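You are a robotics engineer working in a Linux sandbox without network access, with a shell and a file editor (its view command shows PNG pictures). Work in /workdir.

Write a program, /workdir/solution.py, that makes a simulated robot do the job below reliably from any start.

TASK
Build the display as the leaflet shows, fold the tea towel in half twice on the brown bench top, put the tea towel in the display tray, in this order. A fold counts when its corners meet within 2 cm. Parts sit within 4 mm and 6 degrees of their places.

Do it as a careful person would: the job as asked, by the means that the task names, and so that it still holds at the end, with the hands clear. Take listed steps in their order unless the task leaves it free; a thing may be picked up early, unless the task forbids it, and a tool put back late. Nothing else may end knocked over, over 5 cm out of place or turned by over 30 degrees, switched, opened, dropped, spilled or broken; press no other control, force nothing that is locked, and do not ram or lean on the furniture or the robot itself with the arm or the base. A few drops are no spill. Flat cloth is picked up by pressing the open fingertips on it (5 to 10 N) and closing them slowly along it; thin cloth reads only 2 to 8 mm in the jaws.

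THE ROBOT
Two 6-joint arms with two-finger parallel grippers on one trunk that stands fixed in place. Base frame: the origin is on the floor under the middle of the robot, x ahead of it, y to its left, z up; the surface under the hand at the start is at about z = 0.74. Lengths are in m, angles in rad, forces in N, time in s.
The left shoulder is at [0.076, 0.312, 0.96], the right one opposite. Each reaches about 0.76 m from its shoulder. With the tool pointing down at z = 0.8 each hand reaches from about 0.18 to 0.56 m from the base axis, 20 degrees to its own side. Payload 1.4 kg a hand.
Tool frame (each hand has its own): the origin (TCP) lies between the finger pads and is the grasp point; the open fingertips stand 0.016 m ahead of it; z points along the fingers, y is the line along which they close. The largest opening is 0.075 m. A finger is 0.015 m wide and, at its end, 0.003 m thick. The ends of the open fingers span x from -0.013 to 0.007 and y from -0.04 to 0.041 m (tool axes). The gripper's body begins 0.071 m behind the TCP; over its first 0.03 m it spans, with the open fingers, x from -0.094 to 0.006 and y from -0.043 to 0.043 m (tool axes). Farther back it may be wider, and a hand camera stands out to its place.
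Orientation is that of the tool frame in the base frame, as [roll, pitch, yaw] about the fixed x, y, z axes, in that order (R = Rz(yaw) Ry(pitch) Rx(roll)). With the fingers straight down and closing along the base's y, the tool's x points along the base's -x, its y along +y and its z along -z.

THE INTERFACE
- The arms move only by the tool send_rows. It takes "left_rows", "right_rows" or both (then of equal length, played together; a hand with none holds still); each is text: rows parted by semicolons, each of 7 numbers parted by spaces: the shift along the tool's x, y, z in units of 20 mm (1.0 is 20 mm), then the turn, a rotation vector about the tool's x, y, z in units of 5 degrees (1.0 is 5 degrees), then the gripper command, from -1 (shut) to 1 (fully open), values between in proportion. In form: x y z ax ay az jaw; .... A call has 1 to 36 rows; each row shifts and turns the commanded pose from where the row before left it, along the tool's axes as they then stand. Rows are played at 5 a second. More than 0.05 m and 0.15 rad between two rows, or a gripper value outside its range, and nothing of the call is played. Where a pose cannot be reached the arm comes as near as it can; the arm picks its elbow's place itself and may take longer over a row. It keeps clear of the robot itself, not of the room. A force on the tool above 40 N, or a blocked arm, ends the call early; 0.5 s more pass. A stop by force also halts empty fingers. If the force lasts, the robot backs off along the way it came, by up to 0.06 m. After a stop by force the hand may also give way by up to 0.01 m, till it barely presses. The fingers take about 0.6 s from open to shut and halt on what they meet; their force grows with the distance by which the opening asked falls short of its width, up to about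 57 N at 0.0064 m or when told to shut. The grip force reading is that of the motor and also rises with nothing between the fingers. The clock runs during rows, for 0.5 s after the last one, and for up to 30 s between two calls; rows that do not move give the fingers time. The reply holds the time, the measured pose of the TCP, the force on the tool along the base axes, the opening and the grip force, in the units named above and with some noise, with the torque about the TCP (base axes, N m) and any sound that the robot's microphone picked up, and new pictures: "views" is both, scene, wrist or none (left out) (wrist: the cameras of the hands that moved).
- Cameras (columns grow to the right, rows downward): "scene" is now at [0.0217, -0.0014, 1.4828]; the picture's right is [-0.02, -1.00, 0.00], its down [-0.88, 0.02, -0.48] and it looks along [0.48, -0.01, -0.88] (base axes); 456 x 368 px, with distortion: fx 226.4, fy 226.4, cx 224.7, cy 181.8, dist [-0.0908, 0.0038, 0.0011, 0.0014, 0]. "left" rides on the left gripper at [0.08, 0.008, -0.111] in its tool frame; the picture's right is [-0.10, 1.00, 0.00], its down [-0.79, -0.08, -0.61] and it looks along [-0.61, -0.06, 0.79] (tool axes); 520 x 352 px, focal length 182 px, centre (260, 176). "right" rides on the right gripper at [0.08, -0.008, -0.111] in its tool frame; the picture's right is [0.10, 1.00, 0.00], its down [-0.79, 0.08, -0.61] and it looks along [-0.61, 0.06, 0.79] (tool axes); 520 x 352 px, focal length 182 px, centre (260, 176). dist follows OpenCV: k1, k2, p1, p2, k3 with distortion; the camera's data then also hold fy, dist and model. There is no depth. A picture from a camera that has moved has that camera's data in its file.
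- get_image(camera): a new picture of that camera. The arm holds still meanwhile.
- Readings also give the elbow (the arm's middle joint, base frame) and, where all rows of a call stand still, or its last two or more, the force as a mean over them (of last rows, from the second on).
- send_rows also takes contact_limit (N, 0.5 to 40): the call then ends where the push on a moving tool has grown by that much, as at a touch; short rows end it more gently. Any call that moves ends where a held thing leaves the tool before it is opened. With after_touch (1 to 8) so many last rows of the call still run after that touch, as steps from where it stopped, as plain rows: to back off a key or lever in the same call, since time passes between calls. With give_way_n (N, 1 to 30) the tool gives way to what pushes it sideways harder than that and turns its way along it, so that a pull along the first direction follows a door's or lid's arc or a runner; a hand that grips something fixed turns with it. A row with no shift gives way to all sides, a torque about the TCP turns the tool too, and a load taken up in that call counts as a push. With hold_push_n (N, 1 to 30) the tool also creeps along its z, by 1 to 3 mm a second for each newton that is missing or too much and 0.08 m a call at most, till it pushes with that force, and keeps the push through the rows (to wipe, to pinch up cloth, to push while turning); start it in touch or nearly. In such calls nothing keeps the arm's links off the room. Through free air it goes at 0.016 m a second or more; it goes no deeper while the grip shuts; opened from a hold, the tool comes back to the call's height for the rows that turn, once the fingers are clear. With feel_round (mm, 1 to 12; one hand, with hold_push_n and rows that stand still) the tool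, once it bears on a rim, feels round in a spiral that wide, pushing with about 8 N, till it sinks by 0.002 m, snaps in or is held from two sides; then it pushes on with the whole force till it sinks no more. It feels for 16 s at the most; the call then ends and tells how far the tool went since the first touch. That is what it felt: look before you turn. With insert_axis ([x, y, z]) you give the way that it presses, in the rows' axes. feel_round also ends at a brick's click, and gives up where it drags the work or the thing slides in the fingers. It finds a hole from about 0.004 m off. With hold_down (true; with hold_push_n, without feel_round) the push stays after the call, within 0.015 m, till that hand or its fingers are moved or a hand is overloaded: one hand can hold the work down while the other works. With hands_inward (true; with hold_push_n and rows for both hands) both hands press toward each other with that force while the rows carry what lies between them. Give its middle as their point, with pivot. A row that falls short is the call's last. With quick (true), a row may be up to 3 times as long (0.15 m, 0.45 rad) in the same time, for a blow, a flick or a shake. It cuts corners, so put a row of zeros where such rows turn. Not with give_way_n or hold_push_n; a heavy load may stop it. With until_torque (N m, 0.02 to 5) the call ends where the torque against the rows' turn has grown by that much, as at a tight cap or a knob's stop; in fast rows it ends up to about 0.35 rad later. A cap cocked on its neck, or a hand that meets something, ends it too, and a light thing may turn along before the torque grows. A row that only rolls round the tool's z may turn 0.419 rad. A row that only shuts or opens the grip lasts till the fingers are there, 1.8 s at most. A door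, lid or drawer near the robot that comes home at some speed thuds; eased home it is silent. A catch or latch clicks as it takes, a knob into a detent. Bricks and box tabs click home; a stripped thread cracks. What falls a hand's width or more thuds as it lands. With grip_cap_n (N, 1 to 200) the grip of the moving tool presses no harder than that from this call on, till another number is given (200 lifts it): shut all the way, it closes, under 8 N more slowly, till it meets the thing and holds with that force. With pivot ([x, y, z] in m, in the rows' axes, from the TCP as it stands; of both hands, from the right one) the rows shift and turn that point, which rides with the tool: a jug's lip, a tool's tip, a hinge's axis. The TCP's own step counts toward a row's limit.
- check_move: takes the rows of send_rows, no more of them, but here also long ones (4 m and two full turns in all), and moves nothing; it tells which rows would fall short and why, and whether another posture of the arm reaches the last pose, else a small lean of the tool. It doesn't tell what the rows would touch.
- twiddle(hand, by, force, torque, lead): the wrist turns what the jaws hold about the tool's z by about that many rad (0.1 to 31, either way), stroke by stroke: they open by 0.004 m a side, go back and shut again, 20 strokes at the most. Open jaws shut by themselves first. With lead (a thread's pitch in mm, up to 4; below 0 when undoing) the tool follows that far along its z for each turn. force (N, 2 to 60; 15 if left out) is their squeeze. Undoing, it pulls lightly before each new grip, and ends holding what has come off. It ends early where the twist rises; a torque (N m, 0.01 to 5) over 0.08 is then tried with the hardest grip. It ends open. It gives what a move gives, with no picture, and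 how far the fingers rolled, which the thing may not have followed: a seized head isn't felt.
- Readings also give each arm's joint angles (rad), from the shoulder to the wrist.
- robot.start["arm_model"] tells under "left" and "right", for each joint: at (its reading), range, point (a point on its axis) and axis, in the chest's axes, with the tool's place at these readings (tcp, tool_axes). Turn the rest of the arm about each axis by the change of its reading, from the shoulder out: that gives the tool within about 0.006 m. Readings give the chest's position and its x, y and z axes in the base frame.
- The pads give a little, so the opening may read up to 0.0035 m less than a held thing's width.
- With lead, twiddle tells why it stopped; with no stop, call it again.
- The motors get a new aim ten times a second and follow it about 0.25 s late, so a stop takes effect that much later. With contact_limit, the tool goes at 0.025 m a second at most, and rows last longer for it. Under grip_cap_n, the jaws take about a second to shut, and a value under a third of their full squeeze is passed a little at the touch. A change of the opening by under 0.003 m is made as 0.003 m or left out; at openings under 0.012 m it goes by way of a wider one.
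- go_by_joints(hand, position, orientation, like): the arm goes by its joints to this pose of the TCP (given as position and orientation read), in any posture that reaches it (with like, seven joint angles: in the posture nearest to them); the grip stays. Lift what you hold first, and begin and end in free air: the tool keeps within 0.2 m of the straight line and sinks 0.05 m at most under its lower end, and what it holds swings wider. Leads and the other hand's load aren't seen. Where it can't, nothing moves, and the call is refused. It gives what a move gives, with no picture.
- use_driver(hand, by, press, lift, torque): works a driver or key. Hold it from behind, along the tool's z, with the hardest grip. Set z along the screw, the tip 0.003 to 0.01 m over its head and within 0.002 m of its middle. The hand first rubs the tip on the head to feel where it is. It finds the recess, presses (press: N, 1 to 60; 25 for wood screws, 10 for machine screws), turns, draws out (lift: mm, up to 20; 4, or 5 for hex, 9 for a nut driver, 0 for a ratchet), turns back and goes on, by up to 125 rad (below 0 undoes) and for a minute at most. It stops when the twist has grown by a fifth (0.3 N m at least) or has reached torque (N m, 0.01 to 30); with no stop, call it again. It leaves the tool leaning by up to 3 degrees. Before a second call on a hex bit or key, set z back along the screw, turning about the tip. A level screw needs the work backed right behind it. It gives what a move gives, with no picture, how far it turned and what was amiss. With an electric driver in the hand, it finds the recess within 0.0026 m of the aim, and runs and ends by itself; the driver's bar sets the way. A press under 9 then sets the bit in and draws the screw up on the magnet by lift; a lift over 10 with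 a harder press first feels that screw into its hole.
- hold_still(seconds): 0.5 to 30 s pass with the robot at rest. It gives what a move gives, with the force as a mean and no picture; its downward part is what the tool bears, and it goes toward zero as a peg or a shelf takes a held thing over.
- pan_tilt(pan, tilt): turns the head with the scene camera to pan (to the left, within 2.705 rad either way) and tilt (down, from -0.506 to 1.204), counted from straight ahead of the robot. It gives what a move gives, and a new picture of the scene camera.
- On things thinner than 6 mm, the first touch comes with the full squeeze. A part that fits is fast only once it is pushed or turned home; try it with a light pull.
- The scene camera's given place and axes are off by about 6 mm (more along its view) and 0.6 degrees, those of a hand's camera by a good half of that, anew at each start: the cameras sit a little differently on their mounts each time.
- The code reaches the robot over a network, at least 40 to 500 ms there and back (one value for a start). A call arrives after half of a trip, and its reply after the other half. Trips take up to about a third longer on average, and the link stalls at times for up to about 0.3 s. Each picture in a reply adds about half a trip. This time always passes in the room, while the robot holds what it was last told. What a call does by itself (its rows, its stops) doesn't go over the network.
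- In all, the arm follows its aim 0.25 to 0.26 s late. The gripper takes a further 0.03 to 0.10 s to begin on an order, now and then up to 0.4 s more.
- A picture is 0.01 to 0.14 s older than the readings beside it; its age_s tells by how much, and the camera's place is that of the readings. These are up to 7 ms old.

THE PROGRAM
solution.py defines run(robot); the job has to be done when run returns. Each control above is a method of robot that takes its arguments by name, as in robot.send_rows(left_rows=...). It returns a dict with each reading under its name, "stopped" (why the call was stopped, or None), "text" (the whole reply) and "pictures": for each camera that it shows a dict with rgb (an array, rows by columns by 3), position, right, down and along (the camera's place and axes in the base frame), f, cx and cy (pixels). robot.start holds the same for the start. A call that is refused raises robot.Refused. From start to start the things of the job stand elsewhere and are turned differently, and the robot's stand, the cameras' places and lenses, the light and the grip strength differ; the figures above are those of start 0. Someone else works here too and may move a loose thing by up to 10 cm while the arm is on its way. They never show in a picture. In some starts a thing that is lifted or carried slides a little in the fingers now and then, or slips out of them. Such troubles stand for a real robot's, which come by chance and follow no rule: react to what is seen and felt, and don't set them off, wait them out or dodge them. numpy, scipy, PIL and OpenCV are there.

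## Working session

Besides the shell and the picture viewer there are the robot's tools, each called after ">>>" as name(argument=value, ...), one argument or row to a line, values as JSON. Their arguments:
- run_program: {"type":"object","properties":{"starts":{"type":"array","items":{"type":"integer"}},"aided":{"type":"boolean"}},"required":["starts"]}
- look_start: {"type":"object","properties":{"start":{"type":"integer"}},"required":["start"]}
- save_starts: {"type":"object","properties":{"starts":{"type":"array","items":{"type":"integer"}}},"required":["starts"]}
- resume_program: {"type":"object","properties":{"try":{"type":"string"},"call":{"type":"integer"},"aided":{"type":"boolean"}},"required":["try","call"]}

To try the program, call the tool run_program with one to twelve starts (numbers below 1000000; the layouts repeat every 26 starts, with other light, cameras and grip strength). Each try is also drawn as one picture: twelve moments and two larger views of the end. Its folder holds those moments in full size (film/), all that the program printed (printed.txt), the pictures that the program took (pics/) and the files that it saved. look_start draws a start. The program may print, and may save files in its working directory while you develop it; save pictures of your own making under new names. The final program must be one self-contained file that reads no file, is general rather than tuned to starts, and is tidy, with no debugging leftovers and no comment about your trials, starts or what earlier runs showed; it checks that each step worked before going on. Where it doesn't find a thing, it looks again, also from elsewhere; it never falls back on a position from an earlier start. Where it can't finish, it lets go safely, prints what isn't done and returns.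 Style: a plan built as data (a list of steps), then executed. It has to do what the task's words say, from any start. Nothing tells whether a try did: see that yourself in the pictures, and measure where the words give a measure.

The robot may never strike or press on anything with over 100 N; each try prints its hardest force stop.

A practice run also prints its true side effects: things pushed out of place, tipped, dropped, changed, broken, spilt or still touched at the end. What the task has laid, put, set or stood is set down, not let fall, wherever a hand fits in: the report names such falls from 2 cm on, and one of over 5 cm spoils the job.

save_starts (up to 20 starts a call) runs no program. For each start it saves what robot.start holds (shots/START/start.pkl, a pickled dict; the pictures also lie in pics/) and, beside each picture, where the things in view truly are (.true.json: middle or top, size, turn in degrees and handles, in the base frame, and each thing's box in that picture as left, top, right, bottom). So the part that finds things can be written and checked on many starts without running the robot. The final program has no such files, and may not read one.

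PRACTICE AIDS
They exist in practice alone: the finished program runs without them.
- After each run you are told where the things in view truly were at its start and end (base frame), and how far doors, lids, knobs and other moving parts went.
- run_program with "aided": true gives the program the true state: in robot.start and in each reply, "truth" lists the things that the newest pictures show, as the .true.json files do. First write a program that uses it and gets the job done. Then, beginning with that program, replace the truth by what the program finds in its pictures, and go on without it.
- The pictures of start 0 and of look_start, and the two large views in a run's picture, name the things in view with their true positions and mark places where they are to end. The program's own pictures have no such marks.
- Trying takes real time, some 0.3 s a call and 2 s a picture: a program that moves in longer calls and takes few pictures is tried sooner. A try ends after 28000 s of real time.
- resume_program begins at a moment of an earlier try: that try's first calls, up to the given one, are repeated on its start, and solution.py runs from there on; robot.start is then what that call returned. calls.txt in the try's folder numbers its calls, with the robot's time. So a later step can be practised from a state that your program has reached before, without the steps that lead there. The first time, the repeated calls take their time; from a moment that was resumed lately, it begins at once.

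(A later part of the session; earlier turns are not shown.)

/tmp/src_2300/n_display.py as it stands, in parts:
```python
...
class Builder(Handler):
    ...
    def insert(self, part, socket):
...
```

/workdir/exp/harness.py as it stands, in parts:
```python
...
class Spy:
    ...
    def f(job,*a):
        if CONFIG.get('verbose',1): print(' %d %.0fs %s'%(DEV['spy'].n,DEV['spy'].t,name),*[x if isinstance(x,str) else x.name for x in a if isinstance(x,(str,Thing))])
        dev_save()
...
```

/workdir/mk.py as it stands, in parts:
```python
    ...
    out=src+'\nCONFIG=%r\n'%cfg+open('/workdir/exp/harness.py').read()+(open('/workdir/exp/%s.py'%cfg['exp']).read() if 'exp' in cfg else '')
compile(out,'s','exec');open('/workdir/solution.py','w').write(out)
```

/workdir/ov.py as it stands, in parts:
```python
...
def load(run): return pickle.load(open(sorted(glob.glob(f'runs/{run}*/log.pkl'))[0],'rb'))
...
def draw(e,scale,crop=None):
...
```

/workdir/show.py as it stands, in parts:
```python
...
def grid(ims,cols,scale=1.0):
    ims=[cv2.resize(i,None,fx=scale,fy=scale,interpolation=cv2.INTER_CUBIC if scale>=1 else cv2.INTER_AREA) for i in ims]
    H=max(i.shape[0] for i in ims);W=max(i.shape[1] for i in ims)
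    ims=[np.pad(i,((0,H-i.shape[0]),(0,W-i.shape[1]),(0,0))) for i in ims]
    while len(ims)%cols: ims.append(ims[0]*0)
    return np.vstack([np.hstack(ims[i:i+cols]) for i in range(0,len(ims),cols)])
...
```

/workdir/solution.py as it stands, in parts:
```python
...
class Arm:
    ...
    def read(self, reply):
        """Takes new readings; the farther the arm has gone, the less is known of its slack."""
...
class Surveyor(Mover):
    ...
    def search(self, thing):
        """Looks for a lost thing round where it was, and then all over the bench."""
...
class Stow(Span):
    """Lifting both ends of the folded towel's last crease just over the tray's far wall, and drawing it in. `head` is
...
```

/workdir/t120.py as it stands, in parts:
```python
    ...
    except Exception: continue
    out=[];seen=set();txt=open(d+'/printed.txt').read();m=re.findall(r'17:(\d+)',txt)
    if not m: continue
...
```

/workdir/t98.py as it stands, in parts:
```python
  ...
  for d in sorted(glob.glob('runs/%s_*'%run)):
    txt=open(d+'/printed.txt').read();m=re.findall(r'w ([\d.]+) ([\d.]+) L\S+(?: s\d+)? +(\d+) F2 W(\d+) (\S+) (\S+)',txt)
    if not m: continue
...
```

View /workdir/v/a.png

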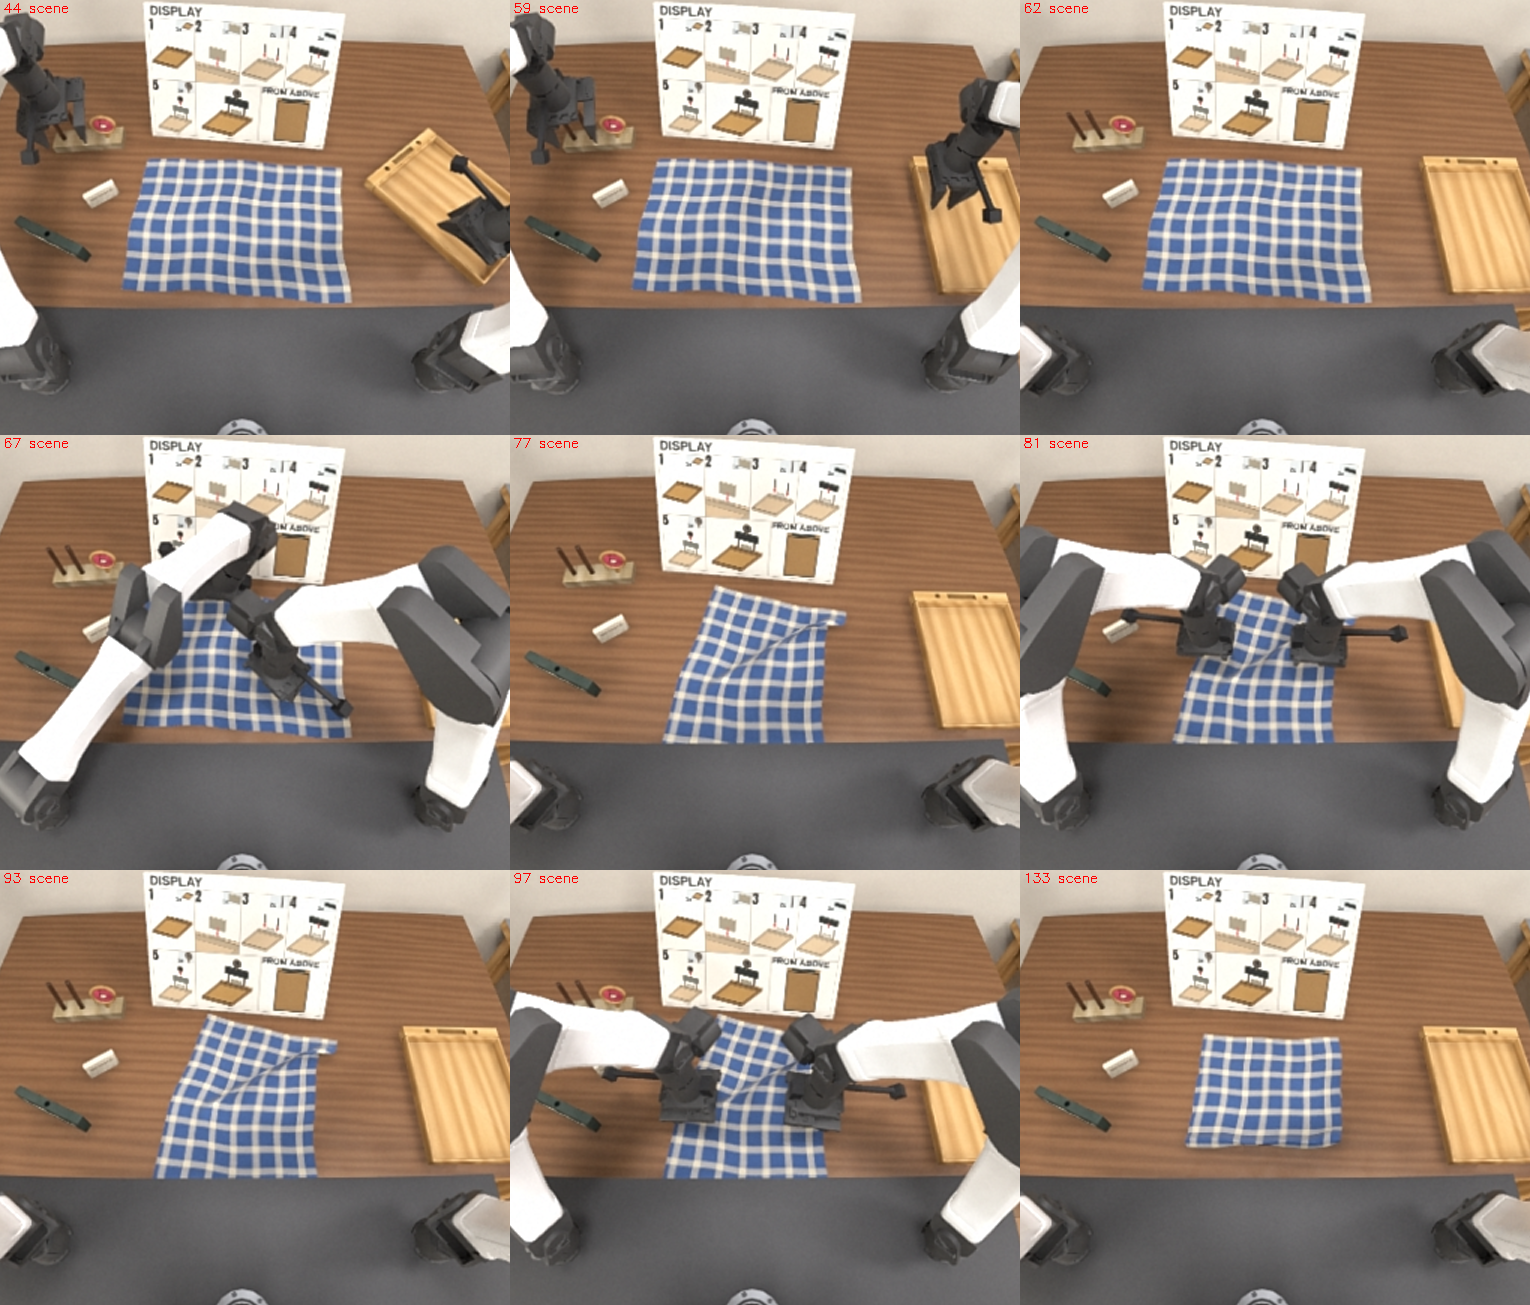

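```bash
cd /workdir && python3 - <<'E'
import glob,re,collections
R=collections.OrderedDict()
for d in sorted(glob.glob('runs/0[3-6]*_start*')):
    try: t=open(d+'/printed.txt').read();s=open(d+'/solution.py').read()
    except: continue
    m=re.search(r' S W(\d+)',t);f=re.search(r'F2 W(\d+)',t)
    if not m: continue
    n=int(d.split('start')[1]);cfg=eval(re.search(r'\nCONFIG=(.*)',s).group(1));V=cfg.get('par',[{}]);v={k:x for k,x in V[n//26%len(V)].items() if k not in('skip','last')}
    base=re.search(r'PAR = (dict\(.*?\))\nTILTS',s,re.S)
    try: b=eval(base.group(1))
    except: b={}
    b.update(v)
    doc=re.search(r'class Stow.*?"""(.*?)[.;]',s,re.S)
    key=(d[5:8],doc and doc.group(1)[:50],str({k:b.get(k) for k in('carry','off','lift','head','force3','stack','roll','pull3','gap')}),str(v))
    R.setdefault(key,[]).append('%s>%s'%(f and f.group(1),m.group(1)))
for k,v in R.items(): print(k[0],k[1],k[2].replace("'",""),k[3].replace("'","")[:80],'\n     ',' '.join(v))
E
cat t117.py; cat exp/harness.py | head -70
```

```text
044 Lifting the folded towel by the side with its firs {carry: 0.06, off: 0.014, lift: None, head: None, force3: 12.0, stack: 0.003, roll: 0.2, pull3: 0.0, gap: None} {watch: (2,)} 
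      21>82 42>197 31>137 22>111
044 Lifting the folded towel by the side with its firs {carry: 0.06, off: 0.014, lift: None, head: None, force3: 12.0, stack: 0.003, roll: 0.2, pull3: 0.0, gap: None} {opening: 0.053, opening2: 0.053, watch: (2,)} 
      47>140 16>69 18>50 21>101 34>81
045 Lifting the folded towel by its last crease, to la {carry: 0.06, off: 0.014, lift: None, head: None, force3: 12.0, stack: 0.003, roll: 0.2, pull3: 0.002, gap: None} {watch: (0, 1, 2)} 
      15>36 14>43 25>116 14>29 15>141
045 Lifting the folded towel by its last crease, to la {carry: 0.048, off: 0.014, lift: None, head: None, force3: 12.0, stack: 0.003, roll: 0.2, pull3: 0.002, gap: None} {skew: 0.03, carry: 0.048, watch: (0, 1, 2)} 
      54>50 21>99 11>13 12>44
046 Lifting the folded towel by its last crease, and d {carry: 0.05, off: 0.014, lift: None, head: None, force3: 12.0, stack: 0.003, roll: 0.2, pull3: 0.002, gap: None} {watch: (1, 2), carry: 0.05} 
      16>126 24>261 21>33 20>36
046 Lifting the folded towel by its last crease, and d {carry: 0.06, off: 0.014, lift: None, head: None, force3: 12.0, stack: 0.003, roll: 0.2, pull3: 0.002, gap: None} {skew: 0.03, carry: 0.06, watch: (1, 2)} 
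      34>43 27>109 28>245 26>176
047 Lifting the folded towel by its last crease, and d {carry: 0.055, off: 0.014, lift: None, head: None, force3: 12.0, stack: 0.001, roll: 0.2, pull3: 0.002, gap: None} {watch: (2,), carry: 0.055, slow: 1} 
      None>120
048 Lifting both ends of the folded towel's last creas {carry: 0.048, off: 0.01, lift: 0.048, head: 0.018, force3: 10.0, stack: 0.001, roll: 0.15, pull3: 0.002, gap: 0.03} {watch: (2,), tags: (down, shut, 1, 3, 4, 5, open)} 
      32>12 37>35 31>27 18>14 25>16 19>21 21>21 18>13 34>49 37>31 24>24
049 Lifting both ends of the folded towel's last creas {carry: 0.048, off: 0.01, lift: 0.062, head: 0.018, force3: 10.0, stack: 0.001, roll: 0.15, pull3: 0.007, gap: 0.03} {watch: (0,), tags: (shut, 2, 4, open)} 
      20>9 19>25 30>26 22>20 20>17 18>15
049 Lifting both ends of the folded towel's last creas {carry: 0.04, off: 0.008, lift: 0.062, head: 0.018, force3: 10.0, stack: 0.001, roll: 0.15, pull3: 0.007, gap: 0.03} {watch: (0,), tags: (shut, 2, 4, open), carry: 0.04, off: 0.008} 
      17>15 37>31 17>17 23>80
051 Lifting both ends of the folded towel's last creas {carry: 0.048, off: 0.01, lift: 0.062, head: 0.018, force3: 10.0, stack: 0.001, roll: 0.15, pull3: 0.007, gap: 0.03} {} 
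      17>24 32>36 11>18 10>23 15>19
051 Lifting both ends of the folded towel's last creas {carry: 0.048, off: 0.01, lift: 0.062, head: 0.018, force3: 10.0, stack: 0.001, roll: 0.15, pull3: 0.007, gap: 0.03} {beyond: 0.1} 
      19>20 22>16 18>17
052 Lifting both ends of the folded towel's last creas {carry: 0.048, off: 0.01, lift: 0.062, head: 0.026, force3: 10.0, stack: 0.001, roll: 0.15, pull3: 0.007, gap: 0.03} {round: 1, head: 0.026, skew: -0.022} 
      14>235 40>221 26>256
052 Lifting both ends of the folded towel's last creas {carry: 0.048, off: 0.01, lift: 0.062, head: 0.026, force3: 10.0, stack: 0.001, roll: 0.15, pull3: 0.007, gap: 0.03} {round: 1, head: 0.026} 
      39>121 31>192 36>152 27>228
053 Lifting both ends of the folded towel's last creas {carry: 0.048, off: 0.01, lift: 0.062, head: 0.018, force3: 10.0, stack: 0.001, roll: 0.15, pull3: 0.007, gap: 0.03} {relay: 1, watch: (1, 2), tags: (shut, 2, open)} 
      26>28 23>30 65>55 11>14 20>28 23>21
053 Lifting both ends of the folded towel's last creas {carry: 0.048, off: 0.01, lift: 0.062, head: 0.018, force3: 10.0, stack: 0.001, roll: 0.15, pull3: 0.007, gap: 0.03} {relay: 1, spine: 0.009, watch: (1, 2), tags: (shut, 2, open)} 
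      17>18 21>16 16>17 15>22 22>23 14>15
056 Drawing the folded towel over the tray's end wall  {carry: 0.055, off: 0.012, lift: 0.075, head: None, force3: 10.0, stack: 0.002, roll: 0.15, pull3: None, gap: 0.05} {watch: (1, 2), tags: (shut, 0, 1, 2, open), strips: 1} 
      34>20 22>11 21>42 21>25 37>41
056 Drawing the folded towel over the tray's end wall  {carry: 0.055, off: 0.012, lift: 0.075, head: None, force3: 10.0, stack: 0.004, roll: 0.15, pull3: None, gap: 0.05} {watch: (1, 2), tags: (shut, 0, 1, 2, open), strips: 1, force2: 15.0, stack: 0.0 
      28>21 30>20 19>24
057 Drawing the folded towel over the tray's end wall  {carry: 0.055, off: 0.012, lift: 0.075, head: None, force3: 10.0, stack: 0.002, roll: 0.15, pull3: None, gap: 0.05} {near: 1, depth: 0.02, touch: 2.0, pats: (F2, S), strips: 0} 
      38>44 49>77 26>55 27>25 56>42
057 Drawing the folded towel over the tray's end wall  {carry: 0.055, off: 0.012, lift: 0.075, head: None, force3: 10.0, stack: 0.002, roll: 0.15, pull3: None, gap: 0.05} {near: -1, depth: 0.014, touch: 2.0, pats: (F2, S), strips: 0} 
      42>41 43>32 29>11 39>19 45>29
058 Drawing the folded towel over the tray's end wall  {carry: 0.055, off: 0.012, lift: 0.075, head: None, force3: 10.0, stack: 0.002, roll: 0.15, pull3: None, gap: 0.05} {near: 1} 
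      23>19 28>176 25>29 58>160 27>92
060 Drawing the folded towel over the tray's end wall  {carry: 0.064, off: 0.012, lift: 0.075, head: None, force3: 10.0, stack: 0.002, roll: 0.15, pull3: None, gap: 0.05} {carry: 0.064, watch: (2,), tags: (down, shut, 0, 1, open)} 
      21>30 28>79 54>41 31>33 25>30 26>24
060 Drawing the folded towel over the tray's end wall  {carry: 0.072, off: 0.012, lift: 0.075, head: None, force3: 10.0, stack: 0.002, roll: 0.15, pull3: None, gap: 0.05} {carry: 0.072, skew2: 0.07, shift2: 0.0025, watch: (2,), tags: (down, shut, 0, 1 
      58>65 42>38 17>19 13>31 42>32
061 Lifting both ends of the folded towel's last creas {carry: 0.048, off: 0.01, lift: 0.062, head: 0.018, force3: 10.0, stack: 0.001, roll: 0.15, pull3: 0.007, gap: 0.03} {slant: 0.0} 
      19>19 12>28 20>15 22>24 36>29
061 Lifting both ends of the folded towel's last creas {carry: 0.048, off: 0.01, lift: 0.062, head: 0.018, force3: 10.0, stack: 0.001, roll: 0.15, pull3: 0.007, gap: 0.03} {slant: 0.25} 
      41>13 22>14 11>16 26>113 18>51 18>16
from ov import *
for r in sys.argv[1:]:
  for d in sorted(glob.glob('runs/%s_*'%r)):
    try: L=pickle.load(open(d+'/log.pkl','rb'))
    except Exception: continue
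    out=[];seen=set()
    for e in L:
        for x in e['notes']:
            if not isinstance(x,str) and x[0]==int(os.environ.get('F',1)) and x[1] not in seen:
                t=[t for t in e['truth'] or [] if t['name']=='tea towel']
                if not t: continue
                seen.add(x[1]);C=np.array(t[0]['own_corners'])*1000;G=x[3];C=C@G[:3,:3]
                out.append('%s: %d,%d/%d,%d'%(x[1],*(C[0]-C[1])[[0,1]],*(C[3]-C[2])[[0,1]]) if x[0] else '%s: %d,%d/%d,%d'%(x[1],*(C[0]-C[3])[[0,1]],*(C[1]-C[2])[[0,1]]))
    if out: print(d[5:].replace('_start',':'),' '.join(out))


# ---- development harness ----
import time,pickle,os,re,glob,traceback
np.set_printoptions(precision=3, suppress=True, linewidth=190)
NAME={'tray':'display tray','post block':'post block','sign':'dark green sign','label':'cream label block','hoop':'little woven hoop','first post':'sign post','second post':'sign post'}
class Spy:
    def __init__(s,robot,n): s.robot,s.n,s.start,s.Refused,s.pending,s.truth,s.t,s.log=robot,n,robot.start,robot.Refused,None,None,0,[]
    def flush(s):
        if s.pending:
            v,n,cam=s.pending;s.pending=None;w=DEV['job'].world
            s.log.append(dict(n=n,cam=cam,rgb=v.rgb.astype(np.uint8),T=v.T,f=v.f,centre=v.centre,dist=v.dist,truth=s.truth,notes=DEV['notes'],towel=w.towel and w.towel.corners,
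                things={t.name:t.T for t in w.things if t.known},tools={h:(a.tool,a.width) for h,a in w.arm.items()},extra=DEV.pop('extra',None)))
            DEV['notes']=[]
    def __getattr__(s,name):
        def call(**k):
            s.flush();r=getattr(s.robot,name)(**k);s.n+=1;s.t=r.get('time_s',s.t);s.truth=r.get('truth',s.truth)
            if r.get('stopped') and 'held' not in str(r['stopped']): print(' [%d %s]'%(s.n,'left' if 'held' in str(r['stopped']) else re.sub(r'stopped in |the force on the tool passed its limit at |\(the readings.*','',str(r['stopped']))[:60]),end='')
            open('texts.txt','a').write('%d %s %s\n'%(s.n,name,' | '.join(l for l in r.get('text','').split('\n') if not re.match(r'(left|right)_(pos|ori|ft|joint|elbow|finger)|chest|head',l))))
            return r
        return call
DEV=dict(notes=[])
def dev_names():
    out={k:v for k,v in globals().items() if isinstance(v,(type,Shape))}
    out['spy']=DEV['spy'];return out
def dev_save():
    names={id(v):k for k,v in dev_names().items()}
    class P(pickle.Pickler):
        def persistent_id(s,o): return names.get(id(o))
    with open('state_%d.pkl'%DEV['spy'].n,'wb') as f: P(f).dump((DEV['job'],DEV['step']))
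def dev_load(path):
    names=dev_names()
    class U(pickle.Unpickler):
        def persistent_load(s,k): return names[k]
    return U(open(path,'rb')).load()
def dev_wrap(cls,name,before=None,after=None):
    f=getattr(cls,name)
    def g(*a,**k):
        if before: before(*a)
        r=f(*a,**k)
        if after: after(r,*a)
        return r
    setattr(cls,name,g)
def dev_err(thing):
    c=[t for t in DEV['spy'].truth or [] if t['name']==NAME.get(thing.name) and 'centre' in t]
    if not c: return ''
    t=min(c,key=lambda t:np.linalg.norm(thing.middle-t['centre']))
    return '%s yaw %.0f tilt %.0f/%s'%(((thing.middle-t['centre'])*1000).round().astype(int),(np.degrees(heading_of(thing.T[:3,0]))-t['yaw']+90)%180-90,np.degrees(np.arccos(min(1,thing.T[2,2]))),t.get('tilt'))
def _pic(v,w,*a): DEV['spy'].pending=(v,DEV['spy'].n,a[0] if isinstance(a[0],str) else 'scene')
dev_wrap(World,'picture',after=_pic);dev_wrap(World,'turn_head',after=_pic)
def _match(r,m,*a): DEV.setdefault('m',[]).append('q%.2f s%.2f n%d'%(m.quality,m.score,m.count))
dev_wrap(Match,'__init__',after=_match)
def _see(r,w,v,t):
    if r is not None: DEV['notes'].append('%s %s %s u%.0f %s'%(t.name,r,'|'.join(DEV.get('m',[])[-2:]),getattr(w.belief,'surprise',0),dev_err(t)))
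    DEV['m']=[]
dev_wrap(World,'see',after=_see)
def _trace(r,w,*a): DEV['extra']=[w.towel.corners]+list(w.towel.seen)
dev_wrap(World,'trace_towel',after=_trace)
def _reach(r,e,T):
    if not DEV.setdefault('at',[]) or np.abs(DEV['at'][-1]-r).max()>1e-6: DEV['at'].append(r)
dev_wrap(Entry,'reached',after=_reach)
def _slide(r,*a):
    if CONFIG.get('verbose',1) or not r: print('  ',DEV['spy'].n,r,' '.join('%.0f,%.0f,%.1f'%tuple(o) for o in DEV['at']))
    DEV['at']=[]
dev_wrap(Job,'slide_in',after=_slide)
def _learn(a):
    d=np.degrees(a.aim-a.q)
    if np.abs(d).max()>3.5 and DEV.get('said',0)<2: print(' [%d %s lead %d]'%(DEV['spy'].n,a.side,np.abs(d).max()),end='');DEV['said']=DEV.get('said',0)+1
dev_wrap(Arm,'learn',before=_learn)
def _act(name):
```

```bash
cd /workdir && cat > t121.py <<'E'
import sys,glob,re,numpy as np
from itertools import combinations
np.set_printoptions(precision=0,suppress=True,linewidth=200)
A={'F2':[],'S':[]}
for r in sys.argv[1:]:
    for d in sorted(glob.glob('runs/%s_*'%r)):
        t=open(d+'/printed.txt').read();row=d[5:].replace('_start',':')
        m=re.search(r'F1 W(\d+)((?: -?\d+,-?\d+)+)',t)
        if m: row+=' F1 %-14s'%m.group(2)
        row+=' '+' '.join(re.findall(r' (i\d+)',t)[-1:])+' w'+str(re.findall(r' w ([\d.]+ [\d.]+)',t)[1:]).replace("'","")
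        for tag in A:
            m=re.search(r' %s W(\d+)((?: -?\d+,-?\d+)+)'%tag,t)
            if not m: continue
            v=np.array([[int(x) for x in p.split(',')] for p in m.group(2).split()],float)
            C=np.array([0*v[0],-v[2],-v[2]-v[1],-v[0]]);C-=C.mean(0)
            allp=max(np.linalg.norm(C[a]-C[b]) for a,b in combinations(range(4),2));adj=np.linalg.norm(v,axis=1).max()
            A[tag].append((int(m.group(1)),allp,adj,np.linalg.norm(C,axis=1).max(),*v.ravel()))
            row+=' | %s W%s h%.0f a%.0f %-32s'%(tag,m.group(1),allp,adj,m.group(2))
        print(row)
for tag,a in A.items():
    a=np.array(a);print(tag,len(a),'ok 3D/all/adj/centre',(a[:,:4]<=20).sum(0),'median',np.median(a[:,4:],0),'mad',1.48*np.median(abs(a[:,4:]-np.median(a[:,4:],0)),0))
E
python3 t121.py 049 051 053 061
```

```text
049:156 F1  3,0 -5,1       w[2.1 6.6, 3.2 3.2] | F2 W20 h17 a17  -15,-3 -3,6 -12,-12 0,-3        | S W9 h8 a6  4,-4 -5,-4 4,-4 -5,-4          
049:158 F1  3,3 -3,2       w[2.0 3.1, 3.7 4.8] | F2 W19 h17 a17  -17,-2 -1,9 -14,-10 2,1         | S W25 h23 a21  -18,-9 -21,-4 5,-8 2,-3        
049:161 F1  -1,4 -22,-6    w[2.2 2.2, 3.3 1.9] | F2 W30 h29 a29  -19,4 7,28 -23,-17 3,7          | S W26 h25 a25  -4,0 6,24 2,-18 12,6           
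049:166 F1  7,-2 -3,0      w[2.0 2.8, 2.8 3.1] | F2 W22 h23 a23  -21,-9 -4,0 -15,-11 2,-2        | S W20 h19 a19  -14,-13 -6,-7 -7,-4 1,2        
049:168 F1  3,2 0,2        w[2.2 2.2, 3.2 2.5] | F2 W20 h19 a19  -19,0 0,9 -17,-6 2,3            | S W17 h16 a16  -14,-8 -3,-2 -6,0 5,6          
049:175 F1  3,2 -8,1       w[2.1 2.2, 3.4 5.0] | F2 W18 h16 a16  -16,1 0,8 -13,-5 3,2            | S W15 h13 a13  -13,-3 -8,0 -3,2 2,5           
049:183 F1  3,-1 -1,3      w[5.1 5.9, 6.1 8.8] | F2 W17 h16 a14  -11,-3 -2,-2 -11,-8 -2,-7       | S W15 h12 a12  -12,-3 -2,-3 -1,-6 9,-6        
049:186 F1  2,3 -5,3       w[0.0 2.4, 8.3 3.3, 7.5 7.3] | F2 W37 h36 a36  -11,9 19,31 -9,-6 21,15         | S W31 h29 a29  8,8 10,27 1,-4 3,15            
049:189 F1  5,-4 -5,-4     w[2.2 3.1, 7.7 3.3] | F2 W17 h17 a14  -12,-7 -4,-2 -9,-9 -1,-4        | S W17 h17 a15  -9,-12 -7,-3 2,-13 4,-4        
049:196 F1  7,3 -5,3       w[2.1 3.4] | F2 W25 h23 a23  -21,-7 1,9 -19,-13 3,3         
049:202 F1  6,0 -5,-2      w[2.2 5.4, 3.2 1.6] | F2 W23 h23 a23  -23,-3 -3,9 -16,-10 4,2         | S W80 h77 a75  -13,-16 -62,-42 50,28 2,2      
049:207 F1  -103,-75 3,-75  w[]
051:260 F1  3,0 -3,1       w[5.6 2.7, 3.3 2.7] | F2 W17 h17 a17  -15,-8 -2,3 -9,-8 4,3           | S W24 h23 a23  -13,-19 -9,-8 -1,-4 3,6        
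051:263 F1  2,0 2,0        w[]
051:265 F1  3,-3 -5,-3     w[2.2 2.5, 6.5 4.3] | F2 W32 h31 a25  -6,-1 -24,0 25,-2 7,-1          | S W36 h35 a35  -9,-8 -7,0 14,-32 16,-23       
051:268 F1  2,-1 -1,0      w[2.0 5.9, 7.3 2.5] | F2 W11 h9 a8  -7,-1 -8,-2 0,-1 -1,-2          | S W18 h18 a18  -2,-3 9,-2 6,5 17,6            
051:272 F1  7,1 4,3        w[2.0 7.8, 3.1 3.7] | F2 W10 h9 a9  -8,-3 -1,-3 -4,-3 3,-3          | S W23 h22 a18  -1,-5 -2,-8 -4,-13 -5,-17      
051:279 F1  4,1 -4,1       w[2.1 2.4, 6.6 3.8] | F2 W15 h12 a12  -12,-3 -1,7 -7,-9 4,1           | S W19 h20 a19  -15,-11 -11,1 -3,-15 1,-2      
051:287 F1  6,3 -1,4       w[1.9 3.0, 4.3 7.8] | F2 W19 h17 a17  -11,-1 -1,9 -7,-15 3,-4         | S W20 h18 a18  -1,-3 -6,5 -1,-18 -6,-10       
051:292  w[]
051:296 F1  1,1 -5,-4      w[2.3 2.3, 2.9 4.7] | F2 W22 h18 a13  -12,0 -5,12 1,-12 8,0           | S W16 h10 a8  0,5 1,8 4,-4 5,-1              
051:300  w[]
051:308 F1  3,-1 -2,-1     w[]
051:311 F1  5,3 -5,4       w[2.0 2.4, 3.6 4.0] | F2 W18 h15 a15  -15,3 -1,12 -9,-9 5,0           | S W17 h14 a13  -12,2 -5,12 -5,-10 2,0         
053:156 F1  4,0 -4,2      i11 w[6.3 7.7, 8.4 6.6] | F2 W26 h24 a24  -9,-7 -3,8 -4,-24 2,-8          | S W28 h28 a26  -12,-10 -25,-6 12,-19 -1,-14   
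053:158 F1  2,1 -4,1      i14 w[3.7 2.4, 3.4 2.4] | F2 W23 h21 a21  -19,-10 -14,4 2,-13 7,1         | S W30 h30 a30  -24,-18 -16,0 -4,-20 4,-2      
053:161 F1  -1,20 -37,15  i25 w[2.2 7.4, 3.3 0.0, 2.2 4.8] | F2 W65 h64 a64  -27,3 16,43 -44,-46 -1,-6       | S W55 h52 a49  5,27 8,48 -1,-25 2,-5          
053:166 F1  5,-1 -1,0     i13 w[2.2 3.1, 3.1 3.4] | F2 W11 h8 a8  -8,-1 -2,4 -4,-4 2,1            | S W14 h10 a10  5,-7 -4,-2 10,-1 1,4           
053:168 F1  5,1 2,1        w[2.9 3.2, 2.2 3.2] | F2 W20 h19 a16  -14,-8 -13,-8 -2,-3 -1,-3       | S W28 h28 a17  -13,-10 -9,-7 -7,-16 -3,-12    
053:175 F1  0,-1 -5,-2    i16 w[1.9 2.6, 7.8 0.2, 3.2 1.8] | F2 W23 h20 a18  -16,9 -7,11 -3,-6 6,-4          | S W21 h17 a16  7,11 -4,15 16,-4 5,-1          
053:183 F1  -1,-2 2,0     i12 w[2.9 4.2, 2.6 5.4] | F2 W17 h14 a14  -9,2 4,6 -11,-9 2,-5            | S W18 h18 a15  1,-3 -6,-1 -2,-15 -9,-12       
053:186 F1  4,-3 -2,-2    i10 w[0.0 7.4, 0.0 8.8, 0.0 7.4, 6.6 7.8, 2.3 3.7] | F2 W21 h21 a21  -19,-9 -1,0 -16,-8 2,1          | S W16 h15 a15  2,-10 -13,-7 12,-5 -3,-2       
053:189 F1  3,0 -6,1      i17 w[2.0 3.5, 3.7 3.1] | F2 W16 h16 a12  -8,-2 -4,-10 -3,-4 1,-12        | S W17 h16 a16  -1,0 -10,-12 5,1 -4,-11        
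053:196 F1  4,0 -3,0      i13 w[6.3 6.9, 8.0 7.3] | F2 W15 h12 a11  -11,-3 -1,-1 -6,-9 4,-7         | S W22 h21 a14  -7,-10 -11,-8 1,-10 -3,-8      
053:202 F1  5,6 -17,7     i17 w[6.8 7.6, 7.2 2.8] | F2 W22 h21 a21  -15,0 -3,10 -10,-18 2,-7        | S W23 h23 a23  -12,1 11,15 -1,-6 22,7         
053:207 F1  0,1 -2,0      i13 w[4.0 5.9, 8.3 3.3] | F2 W14 h14 a10  -9,-5 -6,-6 -2,-5 1,-6          | S W15 h14 a11  0,-6 -7,-6 8,-8 1,-8           
061:156 F1  -2,7 -19,6    i21 w[7.0 3.5, 5.9 2.1] | F2 W19 h18 a18  -8,1 3,18 -8,-7 3,9             | S W19 h17 a17  -3,1 7,16 -6,-4 4,10           
061:159 F1  112,-6 107,-4  w[]
061:161 F1  4,-6 0,-4     i10 w[7.8 3.7, 3.0 8.9] | F2 W12 h10 a8  -7,-1 -5,3 -4,-7 -2,-3          | S W28 h25 a25  -4,-6 -5,2 -5,-25 -6,-17       
061:162 F1  -4,-6 1,-5    i15 w[2.1 2.3, 3.2 3.2] | F2 W20 h17 a17  -14,1 -3,13 -14,-9 -3,3         | S W15 h12 a12  -10,-7 -3,4 -9,-7 -2,4         
061:168 F1  1,-8 6,-7     i7 w[6.8 5.4, 3.6 4.3] | F2 W22 h22 a20  -19,-7 -16,-2 -3,-10 0,-5       | S W24 h23 a23  -17,-15 -17,-5 4,-14 4,-4      
061:175 F1  3,-7 7,-6     i9 w[1.9 2.2, 3.4 7.4] | F2 W36 h37 a37  -30,21 -6,2 -22,13 2,-5         | S W29 h26 a26  13,11 -16,2 26,5 -3,-4         
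061:183 F1  0,-5 1,-5     i13 w[2.2 5.4, 7.4 3.4] | F2 W41 h41 a40  -5,10 0,7 -40,2 -35,-1          | S W13 h12 a12  1,8 -12,-1 8,1 -5,-8           
061:186 F1  0,-5 6,-7     i12 w[3.9 2.9, 3.9 3.0] | F2 W22 h20 a14  -10,4 -14,1 10,3 6,0            | S W14 h13 a12  -12,-3 -9,-6 -3,1 0,-2         
061:189 F1  0,-7 2,-6     i13 w[2.2 2.9, 3.1 8.6] | F2 W11 h9 a9  -6,7 -3,3 1,6 4,2               | S W16 h13 a13  3,8 -11,4 10,8 -4,4            
061:196 F1  -3,4 -17,6    i22 w[2.9 2.7, 3.6 2.1] | F2 W26 h26 a21  -13,16 4,19 -4,7 13,10          | S W113 h113 a113  10,3 -31,27 78,-82 36,-58      
061:202 F1  -1,-6 5,-6    i12 w[2.0 2.6, 4.0 4.8] | F2 W18 h18 a18  2,18 -4,0 8,13 2,-5             | S W51 h49 a49  9,17 -23,0 48,11 16,-5         
061:207 F1  -1,-4 -1,-4   i13 w[5.9 2.6, 3.6 4.0] | F2 W18 h18 a14  -13,4 -4,8 -7,6 2,10            | S W16 h16 a13  -8,3 -4,7 0,8 4,12             
F2 42 ok 3D/all/adj/centre [24 26 27 37] median [-12.  -1.  -3.   6.  -8.  -8.   2.  -1.] mad [6. 6. 3. 8. 7. 6. 3. 4.]
S 41 ok 3D/all/adj/centre [22 23 26 37] median [-4. -3. -7. -1.  1. -6.  2. -2.] mad [12.  9.  6.  7.  7. 10.  4.  9.]
```

```bash
cd /workdir && python3 - <<'E'
import sys;sys.path.insert(0,'/workdir')
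import os;os.chdir('/workdir');os.environ['RAW']='1'
from ov import *
ims=[]
for r in ('061_start156','061_start196','061_start175'):
    L=load(r);t=open('runs/%s/printed.txt'%r).read()
    import re
    a=int(re.search(r'13:(\d+)',t).group(1));b=int(re.search(r'14:(\d+)',t).group(1))
    S=[e for e in L if a<e['n']<=b]
    print([(e['n'],e['cam'][0]) for e in S])
    C=np.array([t for t in S[-1]['truth'] if t['name']=='tea towel'][0]['own_corners']);print(C.round(3))
    for cam in ('left','right'):
        ims+=[draw(e,1.3,(130,60,390,250)) for e in S if e['cam']==cam][-4:]
cv2.imwrite('v/a.png',grid(ims,4,1))
E
```

```text
[(63, 's'), (67, 's'), (68, 'l'), (69, 'r'), (79, 's'), (83, 's'), (84, 'l'), (85, 'r'), (92, 'l'), (93, 'r'), (95, 'l'), (96, 'r'), (98, 'l'), (99, 'r'), (101, 'l'), (102, 'r'), (120, 's')]
[[ 0.533 -0.156  0.743]
 [ 0.519  0.158  0.747]
 [ 0.538  0.152  0.741]
 [ 0.535 -0.163  0.741]]
[(79, 's'), (83, 's'), (84, 'l'), (85, 'r'), (95, 's'), (99, 's'), (100, 'l'), (101, 'r'), (107, 'l'), (108, 'r'), (110, 'l'), (111, 'r'), (113, 'l'), (114, 'r'), (116, 'l'), (117, 'r'), (134, 's')]
[[ 0.529 -0.124  0.743]
 [ 0.524  0.194  0.747]
 [ 0.541  0.188  0.741]
 [ 0.532 -0.128  0.741]]
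[(64, 's'), (68, 's'), (69, 'l'), (70, 'r'), (80, 's'), (84, 's'), (85, 'l'), (86, 'r'), (93, 'l'), (94, 'r'), (96, 'l'), (97, 'r'), (99, 'l'), (100, 'r'), (102, 'l'), (103, 'r'), (120, 's')]
[[ 0.54  -0.168  0.743]
 [ 0.537  0.149  0.746]
 [ 0.53   0.155  0.741]
 [ 0.537 -0.161  0.741]]
```

View /workdir/v/a.png

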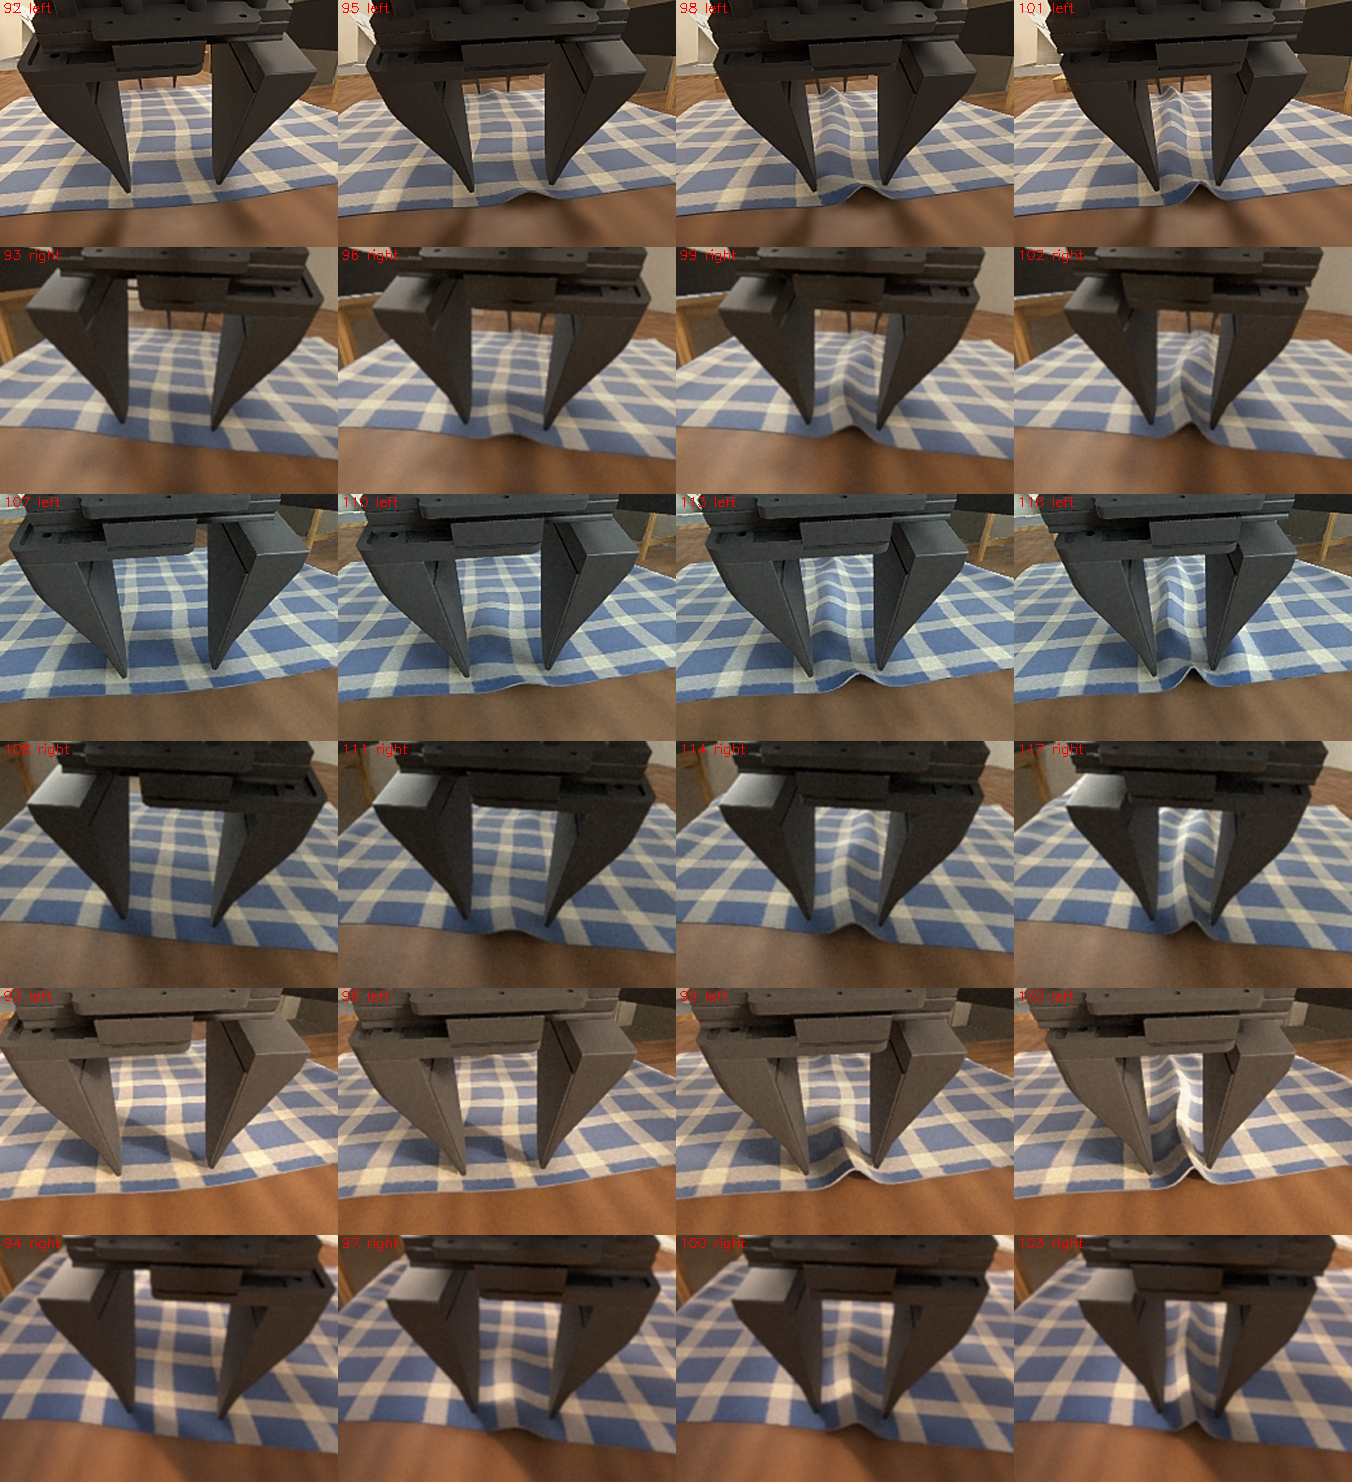

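```bash
cd /workdir && cat >> t121.py <<'E'
import os
if os.environ.get('B'):
  for tag,a in A.items():
    a=np.array(a);v=a[:,4:].reshape(-1,4,2);C=np.stack([0*v[:,0],-v[:,2],-v[:,2]-v[:,1],-v[:,0]],1);C-=C.mean(1,keepdims=True)
    med=np.median(C,0);print(tag,'corner medians',med.ravel(),'mad',(1.48*np.median(abs(C-med),0)).ravel())
    for f in (0,0.5,1):
        D=C-f*med;w=np.max([np.linalg.norm(D[:,i]-D[:,j],axis=1) for i,j in combinations(range(4),2)],0);print(' unbias',f,(w<=20).sum(),(w<=18).sum(),'of',len(w),np.sort(w))
E
B=1 python3 t121.py 049 051 053 061 | tail -10; F=1 python3 t117.py 053;  F=2 python3 t117.py 053 048
```

```text
 unbias 0 26 21 of 42 [ 8.  9.  9.  9. 10. 12. 12. 14. 14. 15. 16. 16. 16. 17. 17. 17. 17. 17. 17. 18. 18. 18. 18. 19. 19. 20. 20. 21. 21. 21. 22. 23. 23. 23. 24. 26. 29. 31. 36. 37. 41. 64.]
 unbias 0.5 33 32 of 42 [ 2.  5.  6.  6.  8.  9.  9. 10. 10. 10. 11. 11. 12. 12. 12. 12. 13. 13. 13. 13. 14. 15. 16. 16. 16. 16. 16. 17. 17. 18. 18. 18. 19. 20. 21. 27. 27. 29. 32. 35. 38. 58.]
 unbias 1 33 33 of 42 [ 3.  5.  6.  6.  6.  7.  7.  7.  8.  8.  9.  9.  9.  9.  9. 10. 10. 10. 10. 10. 12. 12. 12. 12. 12. 14. 15. 16. 16. 16. 16. 17. 17. 21. 24. 26. 28. 30. 33. 34. 40. 53.]
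S corner medians [-2. -4. -4.  2.  3.  4.  5. -1.] mad [7. 8. 5. 6. 4. 8. 6. 6.]
 unbias 0 23 19 of 41 [  8.  10.  10.  12.  12.  12.  13.  13.  13.  14.  14.  15.  16.  16.  16.  17.  17.  17.  18.  18.  18.  19.  20.  21.  22.  23.  23.  23.  23.  25.  25.  26.  28.  28.  29.  30.  35.  49.  52.
  77. 113.]
 unbias 0.5 27 21 of 41 [  8.   9.   9.  10.  10.  11.  11.  11.  11.  11.  12.  12.  13.  13.  14.  15.  15.  15.  16.  16.  17.  19.  19.  19.  19.  20.  20.  21.  23.  23.  23.  24.  26.  26.  27.  31.  32.  49.  52.
  74. 110.]
 unbias 1 25 22 of 41 [  7.   8.   9.   9.  10.  11.  11.  11.  11.  11.  11.  12.  12.  13.  13.  14.  14.  15.  15.  15.  15.  16.  18.  18.  19.  20.  20.  22.  23.  23.  23.  25.  26.  27.  29.  29.  35.  50.  52.
  72. 108.]
053:156 shut: 279,21/270,20 2: 55,16/48,8 laid: 9,20/-3,8 open: 4,24/-2,9
053:158 shut: 272,26/269,22 2: 50,13/47,9 laid: 3,14/-2,2 open: -2,14/-7,-1
053:161 shut: 271,78/266,28 2: 29,48/5,5 laid: 48,47/-2,4 open: 45,47/1,7
053:166 shut: 271,-30/269,-28 2: 40,1/26,0 laid: 1,-2/-5,-4 open: 4,2/-2,0
053:168 shut: 264,51/270,46 2: 33,0/8,6 laid: -2,2/0,2 open: 2,3/2,4
053:175 shut: 269,46/268,37 2: 34,4/18,5 laid: 8,2/-2,3 open: 6,8/-7,4
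053:183 shut: 271,64/263,63 2: 40,6/22,7 laid: 10,9/-1,4 open: 11,10/-2,5
053:186 shut: 274,23/269,19 2: 47,7/36,2 laid: 15,8/-2,-3 open: 16,8/-2,-2
053:189 shut: 271,-29/269,-32 2: 51,7/22,14 laid: 1,0/-2,7 open: 3,3/2,12
053:196 shut: 276,27/276,22 2: 47,5/27,2 laid: 0,1/-8,2 open: 7,10/-4,8
053:202 shut: 270,79/260,53 2: 22,19/20,10 laid: 13,18/-2,7 open: 10,18/-2,6
053:207 shut: 271,56/265,55 2: 25,4/9,9 laid: 6,8/2,9 open: 1,6/0,6
053:156 shut: 0,25/0,10 2: -11,25/0,13 open: -15,18/0,13
053:158 shut: 1,17/-6,2 2: -1,22/-6,1 open: 5,19/-3,2
053:161 shut: 38,56/-2,6 2: 19,33/0,4 open: 0,26/-2,5
053:166 shut: -9,5/-3,0 2: -9,0/0,-2 open: -10,0/0,-4
053:168 shut: 2,8/1,4 2: 12,20/6,13 open: 7,15/3,12
053:175 shut: -9,14/-7,4 2: -2,11/-7,4 open: -16,4/-4,1
053:183 shut: 1,14/4,11 2: -7,12/7,11 open: 2,14/10,12
053:186 shut: 8,14/4,3 2: -5,11/3,2 open: -11,6/3,1
053:189 shut: -1,2/1,12 2: -5,1/2,13 open: -5,0/4,11
053:196 shut: -3,4/-1,7 2: -17,7/-13,6 open: -2,10/2,9
053:202 shut: 0,25/-23,16 2: 14,35/-3,22 open: 1,4/-21,-8
053:207 shut: -8,6/0,9 2: -11,6/1,10 open: -8,8/0,8
048:156 down: 24,11/-2,-2 shut: 23,5/-2,-3 1: 18,5/1,-4 3: 14,7/4,-4 4: 8,6/3,-4 5: 3,8/5,-4 open: 3,5/5,-4
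048:158 down: 17,15/11,-5 shut: 12,12/3,-6 1: 13,13/8,-6 3: 12,5/12,-6 4: 7,0/13,-6 5: 7,0/12,-8 open: 6,0/12,-7
048:161 down: 17,16/-2,1 shut: 5,8/-15,1 1: -2,4/-25,0 3: -5,3/-26,-2 4: -2,6/-23,-4 5: 0,6/-21,-4 open: -1,7/-21,-4
048:166 down: 12,7/-1,-1 shut: 3,14/3,4 1: 1,1/0,-4 3: 2,4/4,-3 4: 0,0/5,-6 5: -1,0/5,-6 open: -1,-1/5,-6
048:168 down: 9,11/-1,2 shut: 3,8/2,2 1: 0,6/7,2 3: -2,7/8,5 4: -8,0/6,1 5: 0,3/7,3 open: 0,3/9,3
048:175 down: 10,10/-1,0 shut: 0,5/-5,1 1: -2,3/-4,2 3: -4,7/-1,2 4: -6,11/0,4 5: -5,12/0,4 open: -5,12/0,4
048:183 down: 8,6/0,6 shut: 2,7/-3,5 1: 4,8/-2,6 3: 9,13/-2,6 4: 8,12/-1,6 5: 9,11/0,6 open: 9,12/-1,7
048:189 down: 12,-2/-2,-10 shut: 11,0/-4,-8 1: 7,-2/-3,-8 3: 8,-3/-2,-9 4: 2,-10/-5,-9 5: -2,-14/-5,-10 open: 4,-7/-3,-9
048:196 down: 21,19/-2,1 shut: 41,22/0,5 1: 34,15/-15,-1 3: 36,18/-14,-2 4: 42,23/-4,1 5: 43,25/-4,0 open: 39,26/-3,0
048:202 down: 14,13/-3,-9 shut: 11,11/-2,-8 1: 2,11/-5,-8 3: 0,10/-6,-8 4: -11,1/-9,-14 5: -11,2/-9,-15 open: -12,2/-8,-14
048:207 down: 18,7/-2,0 shut: 12,8/0,0 1: 16,10/-1,-1 3: 11,7/0,-1 4: 12,6/0,-4 5: 8,9/0,-4 open: 15,6/1,-5
```

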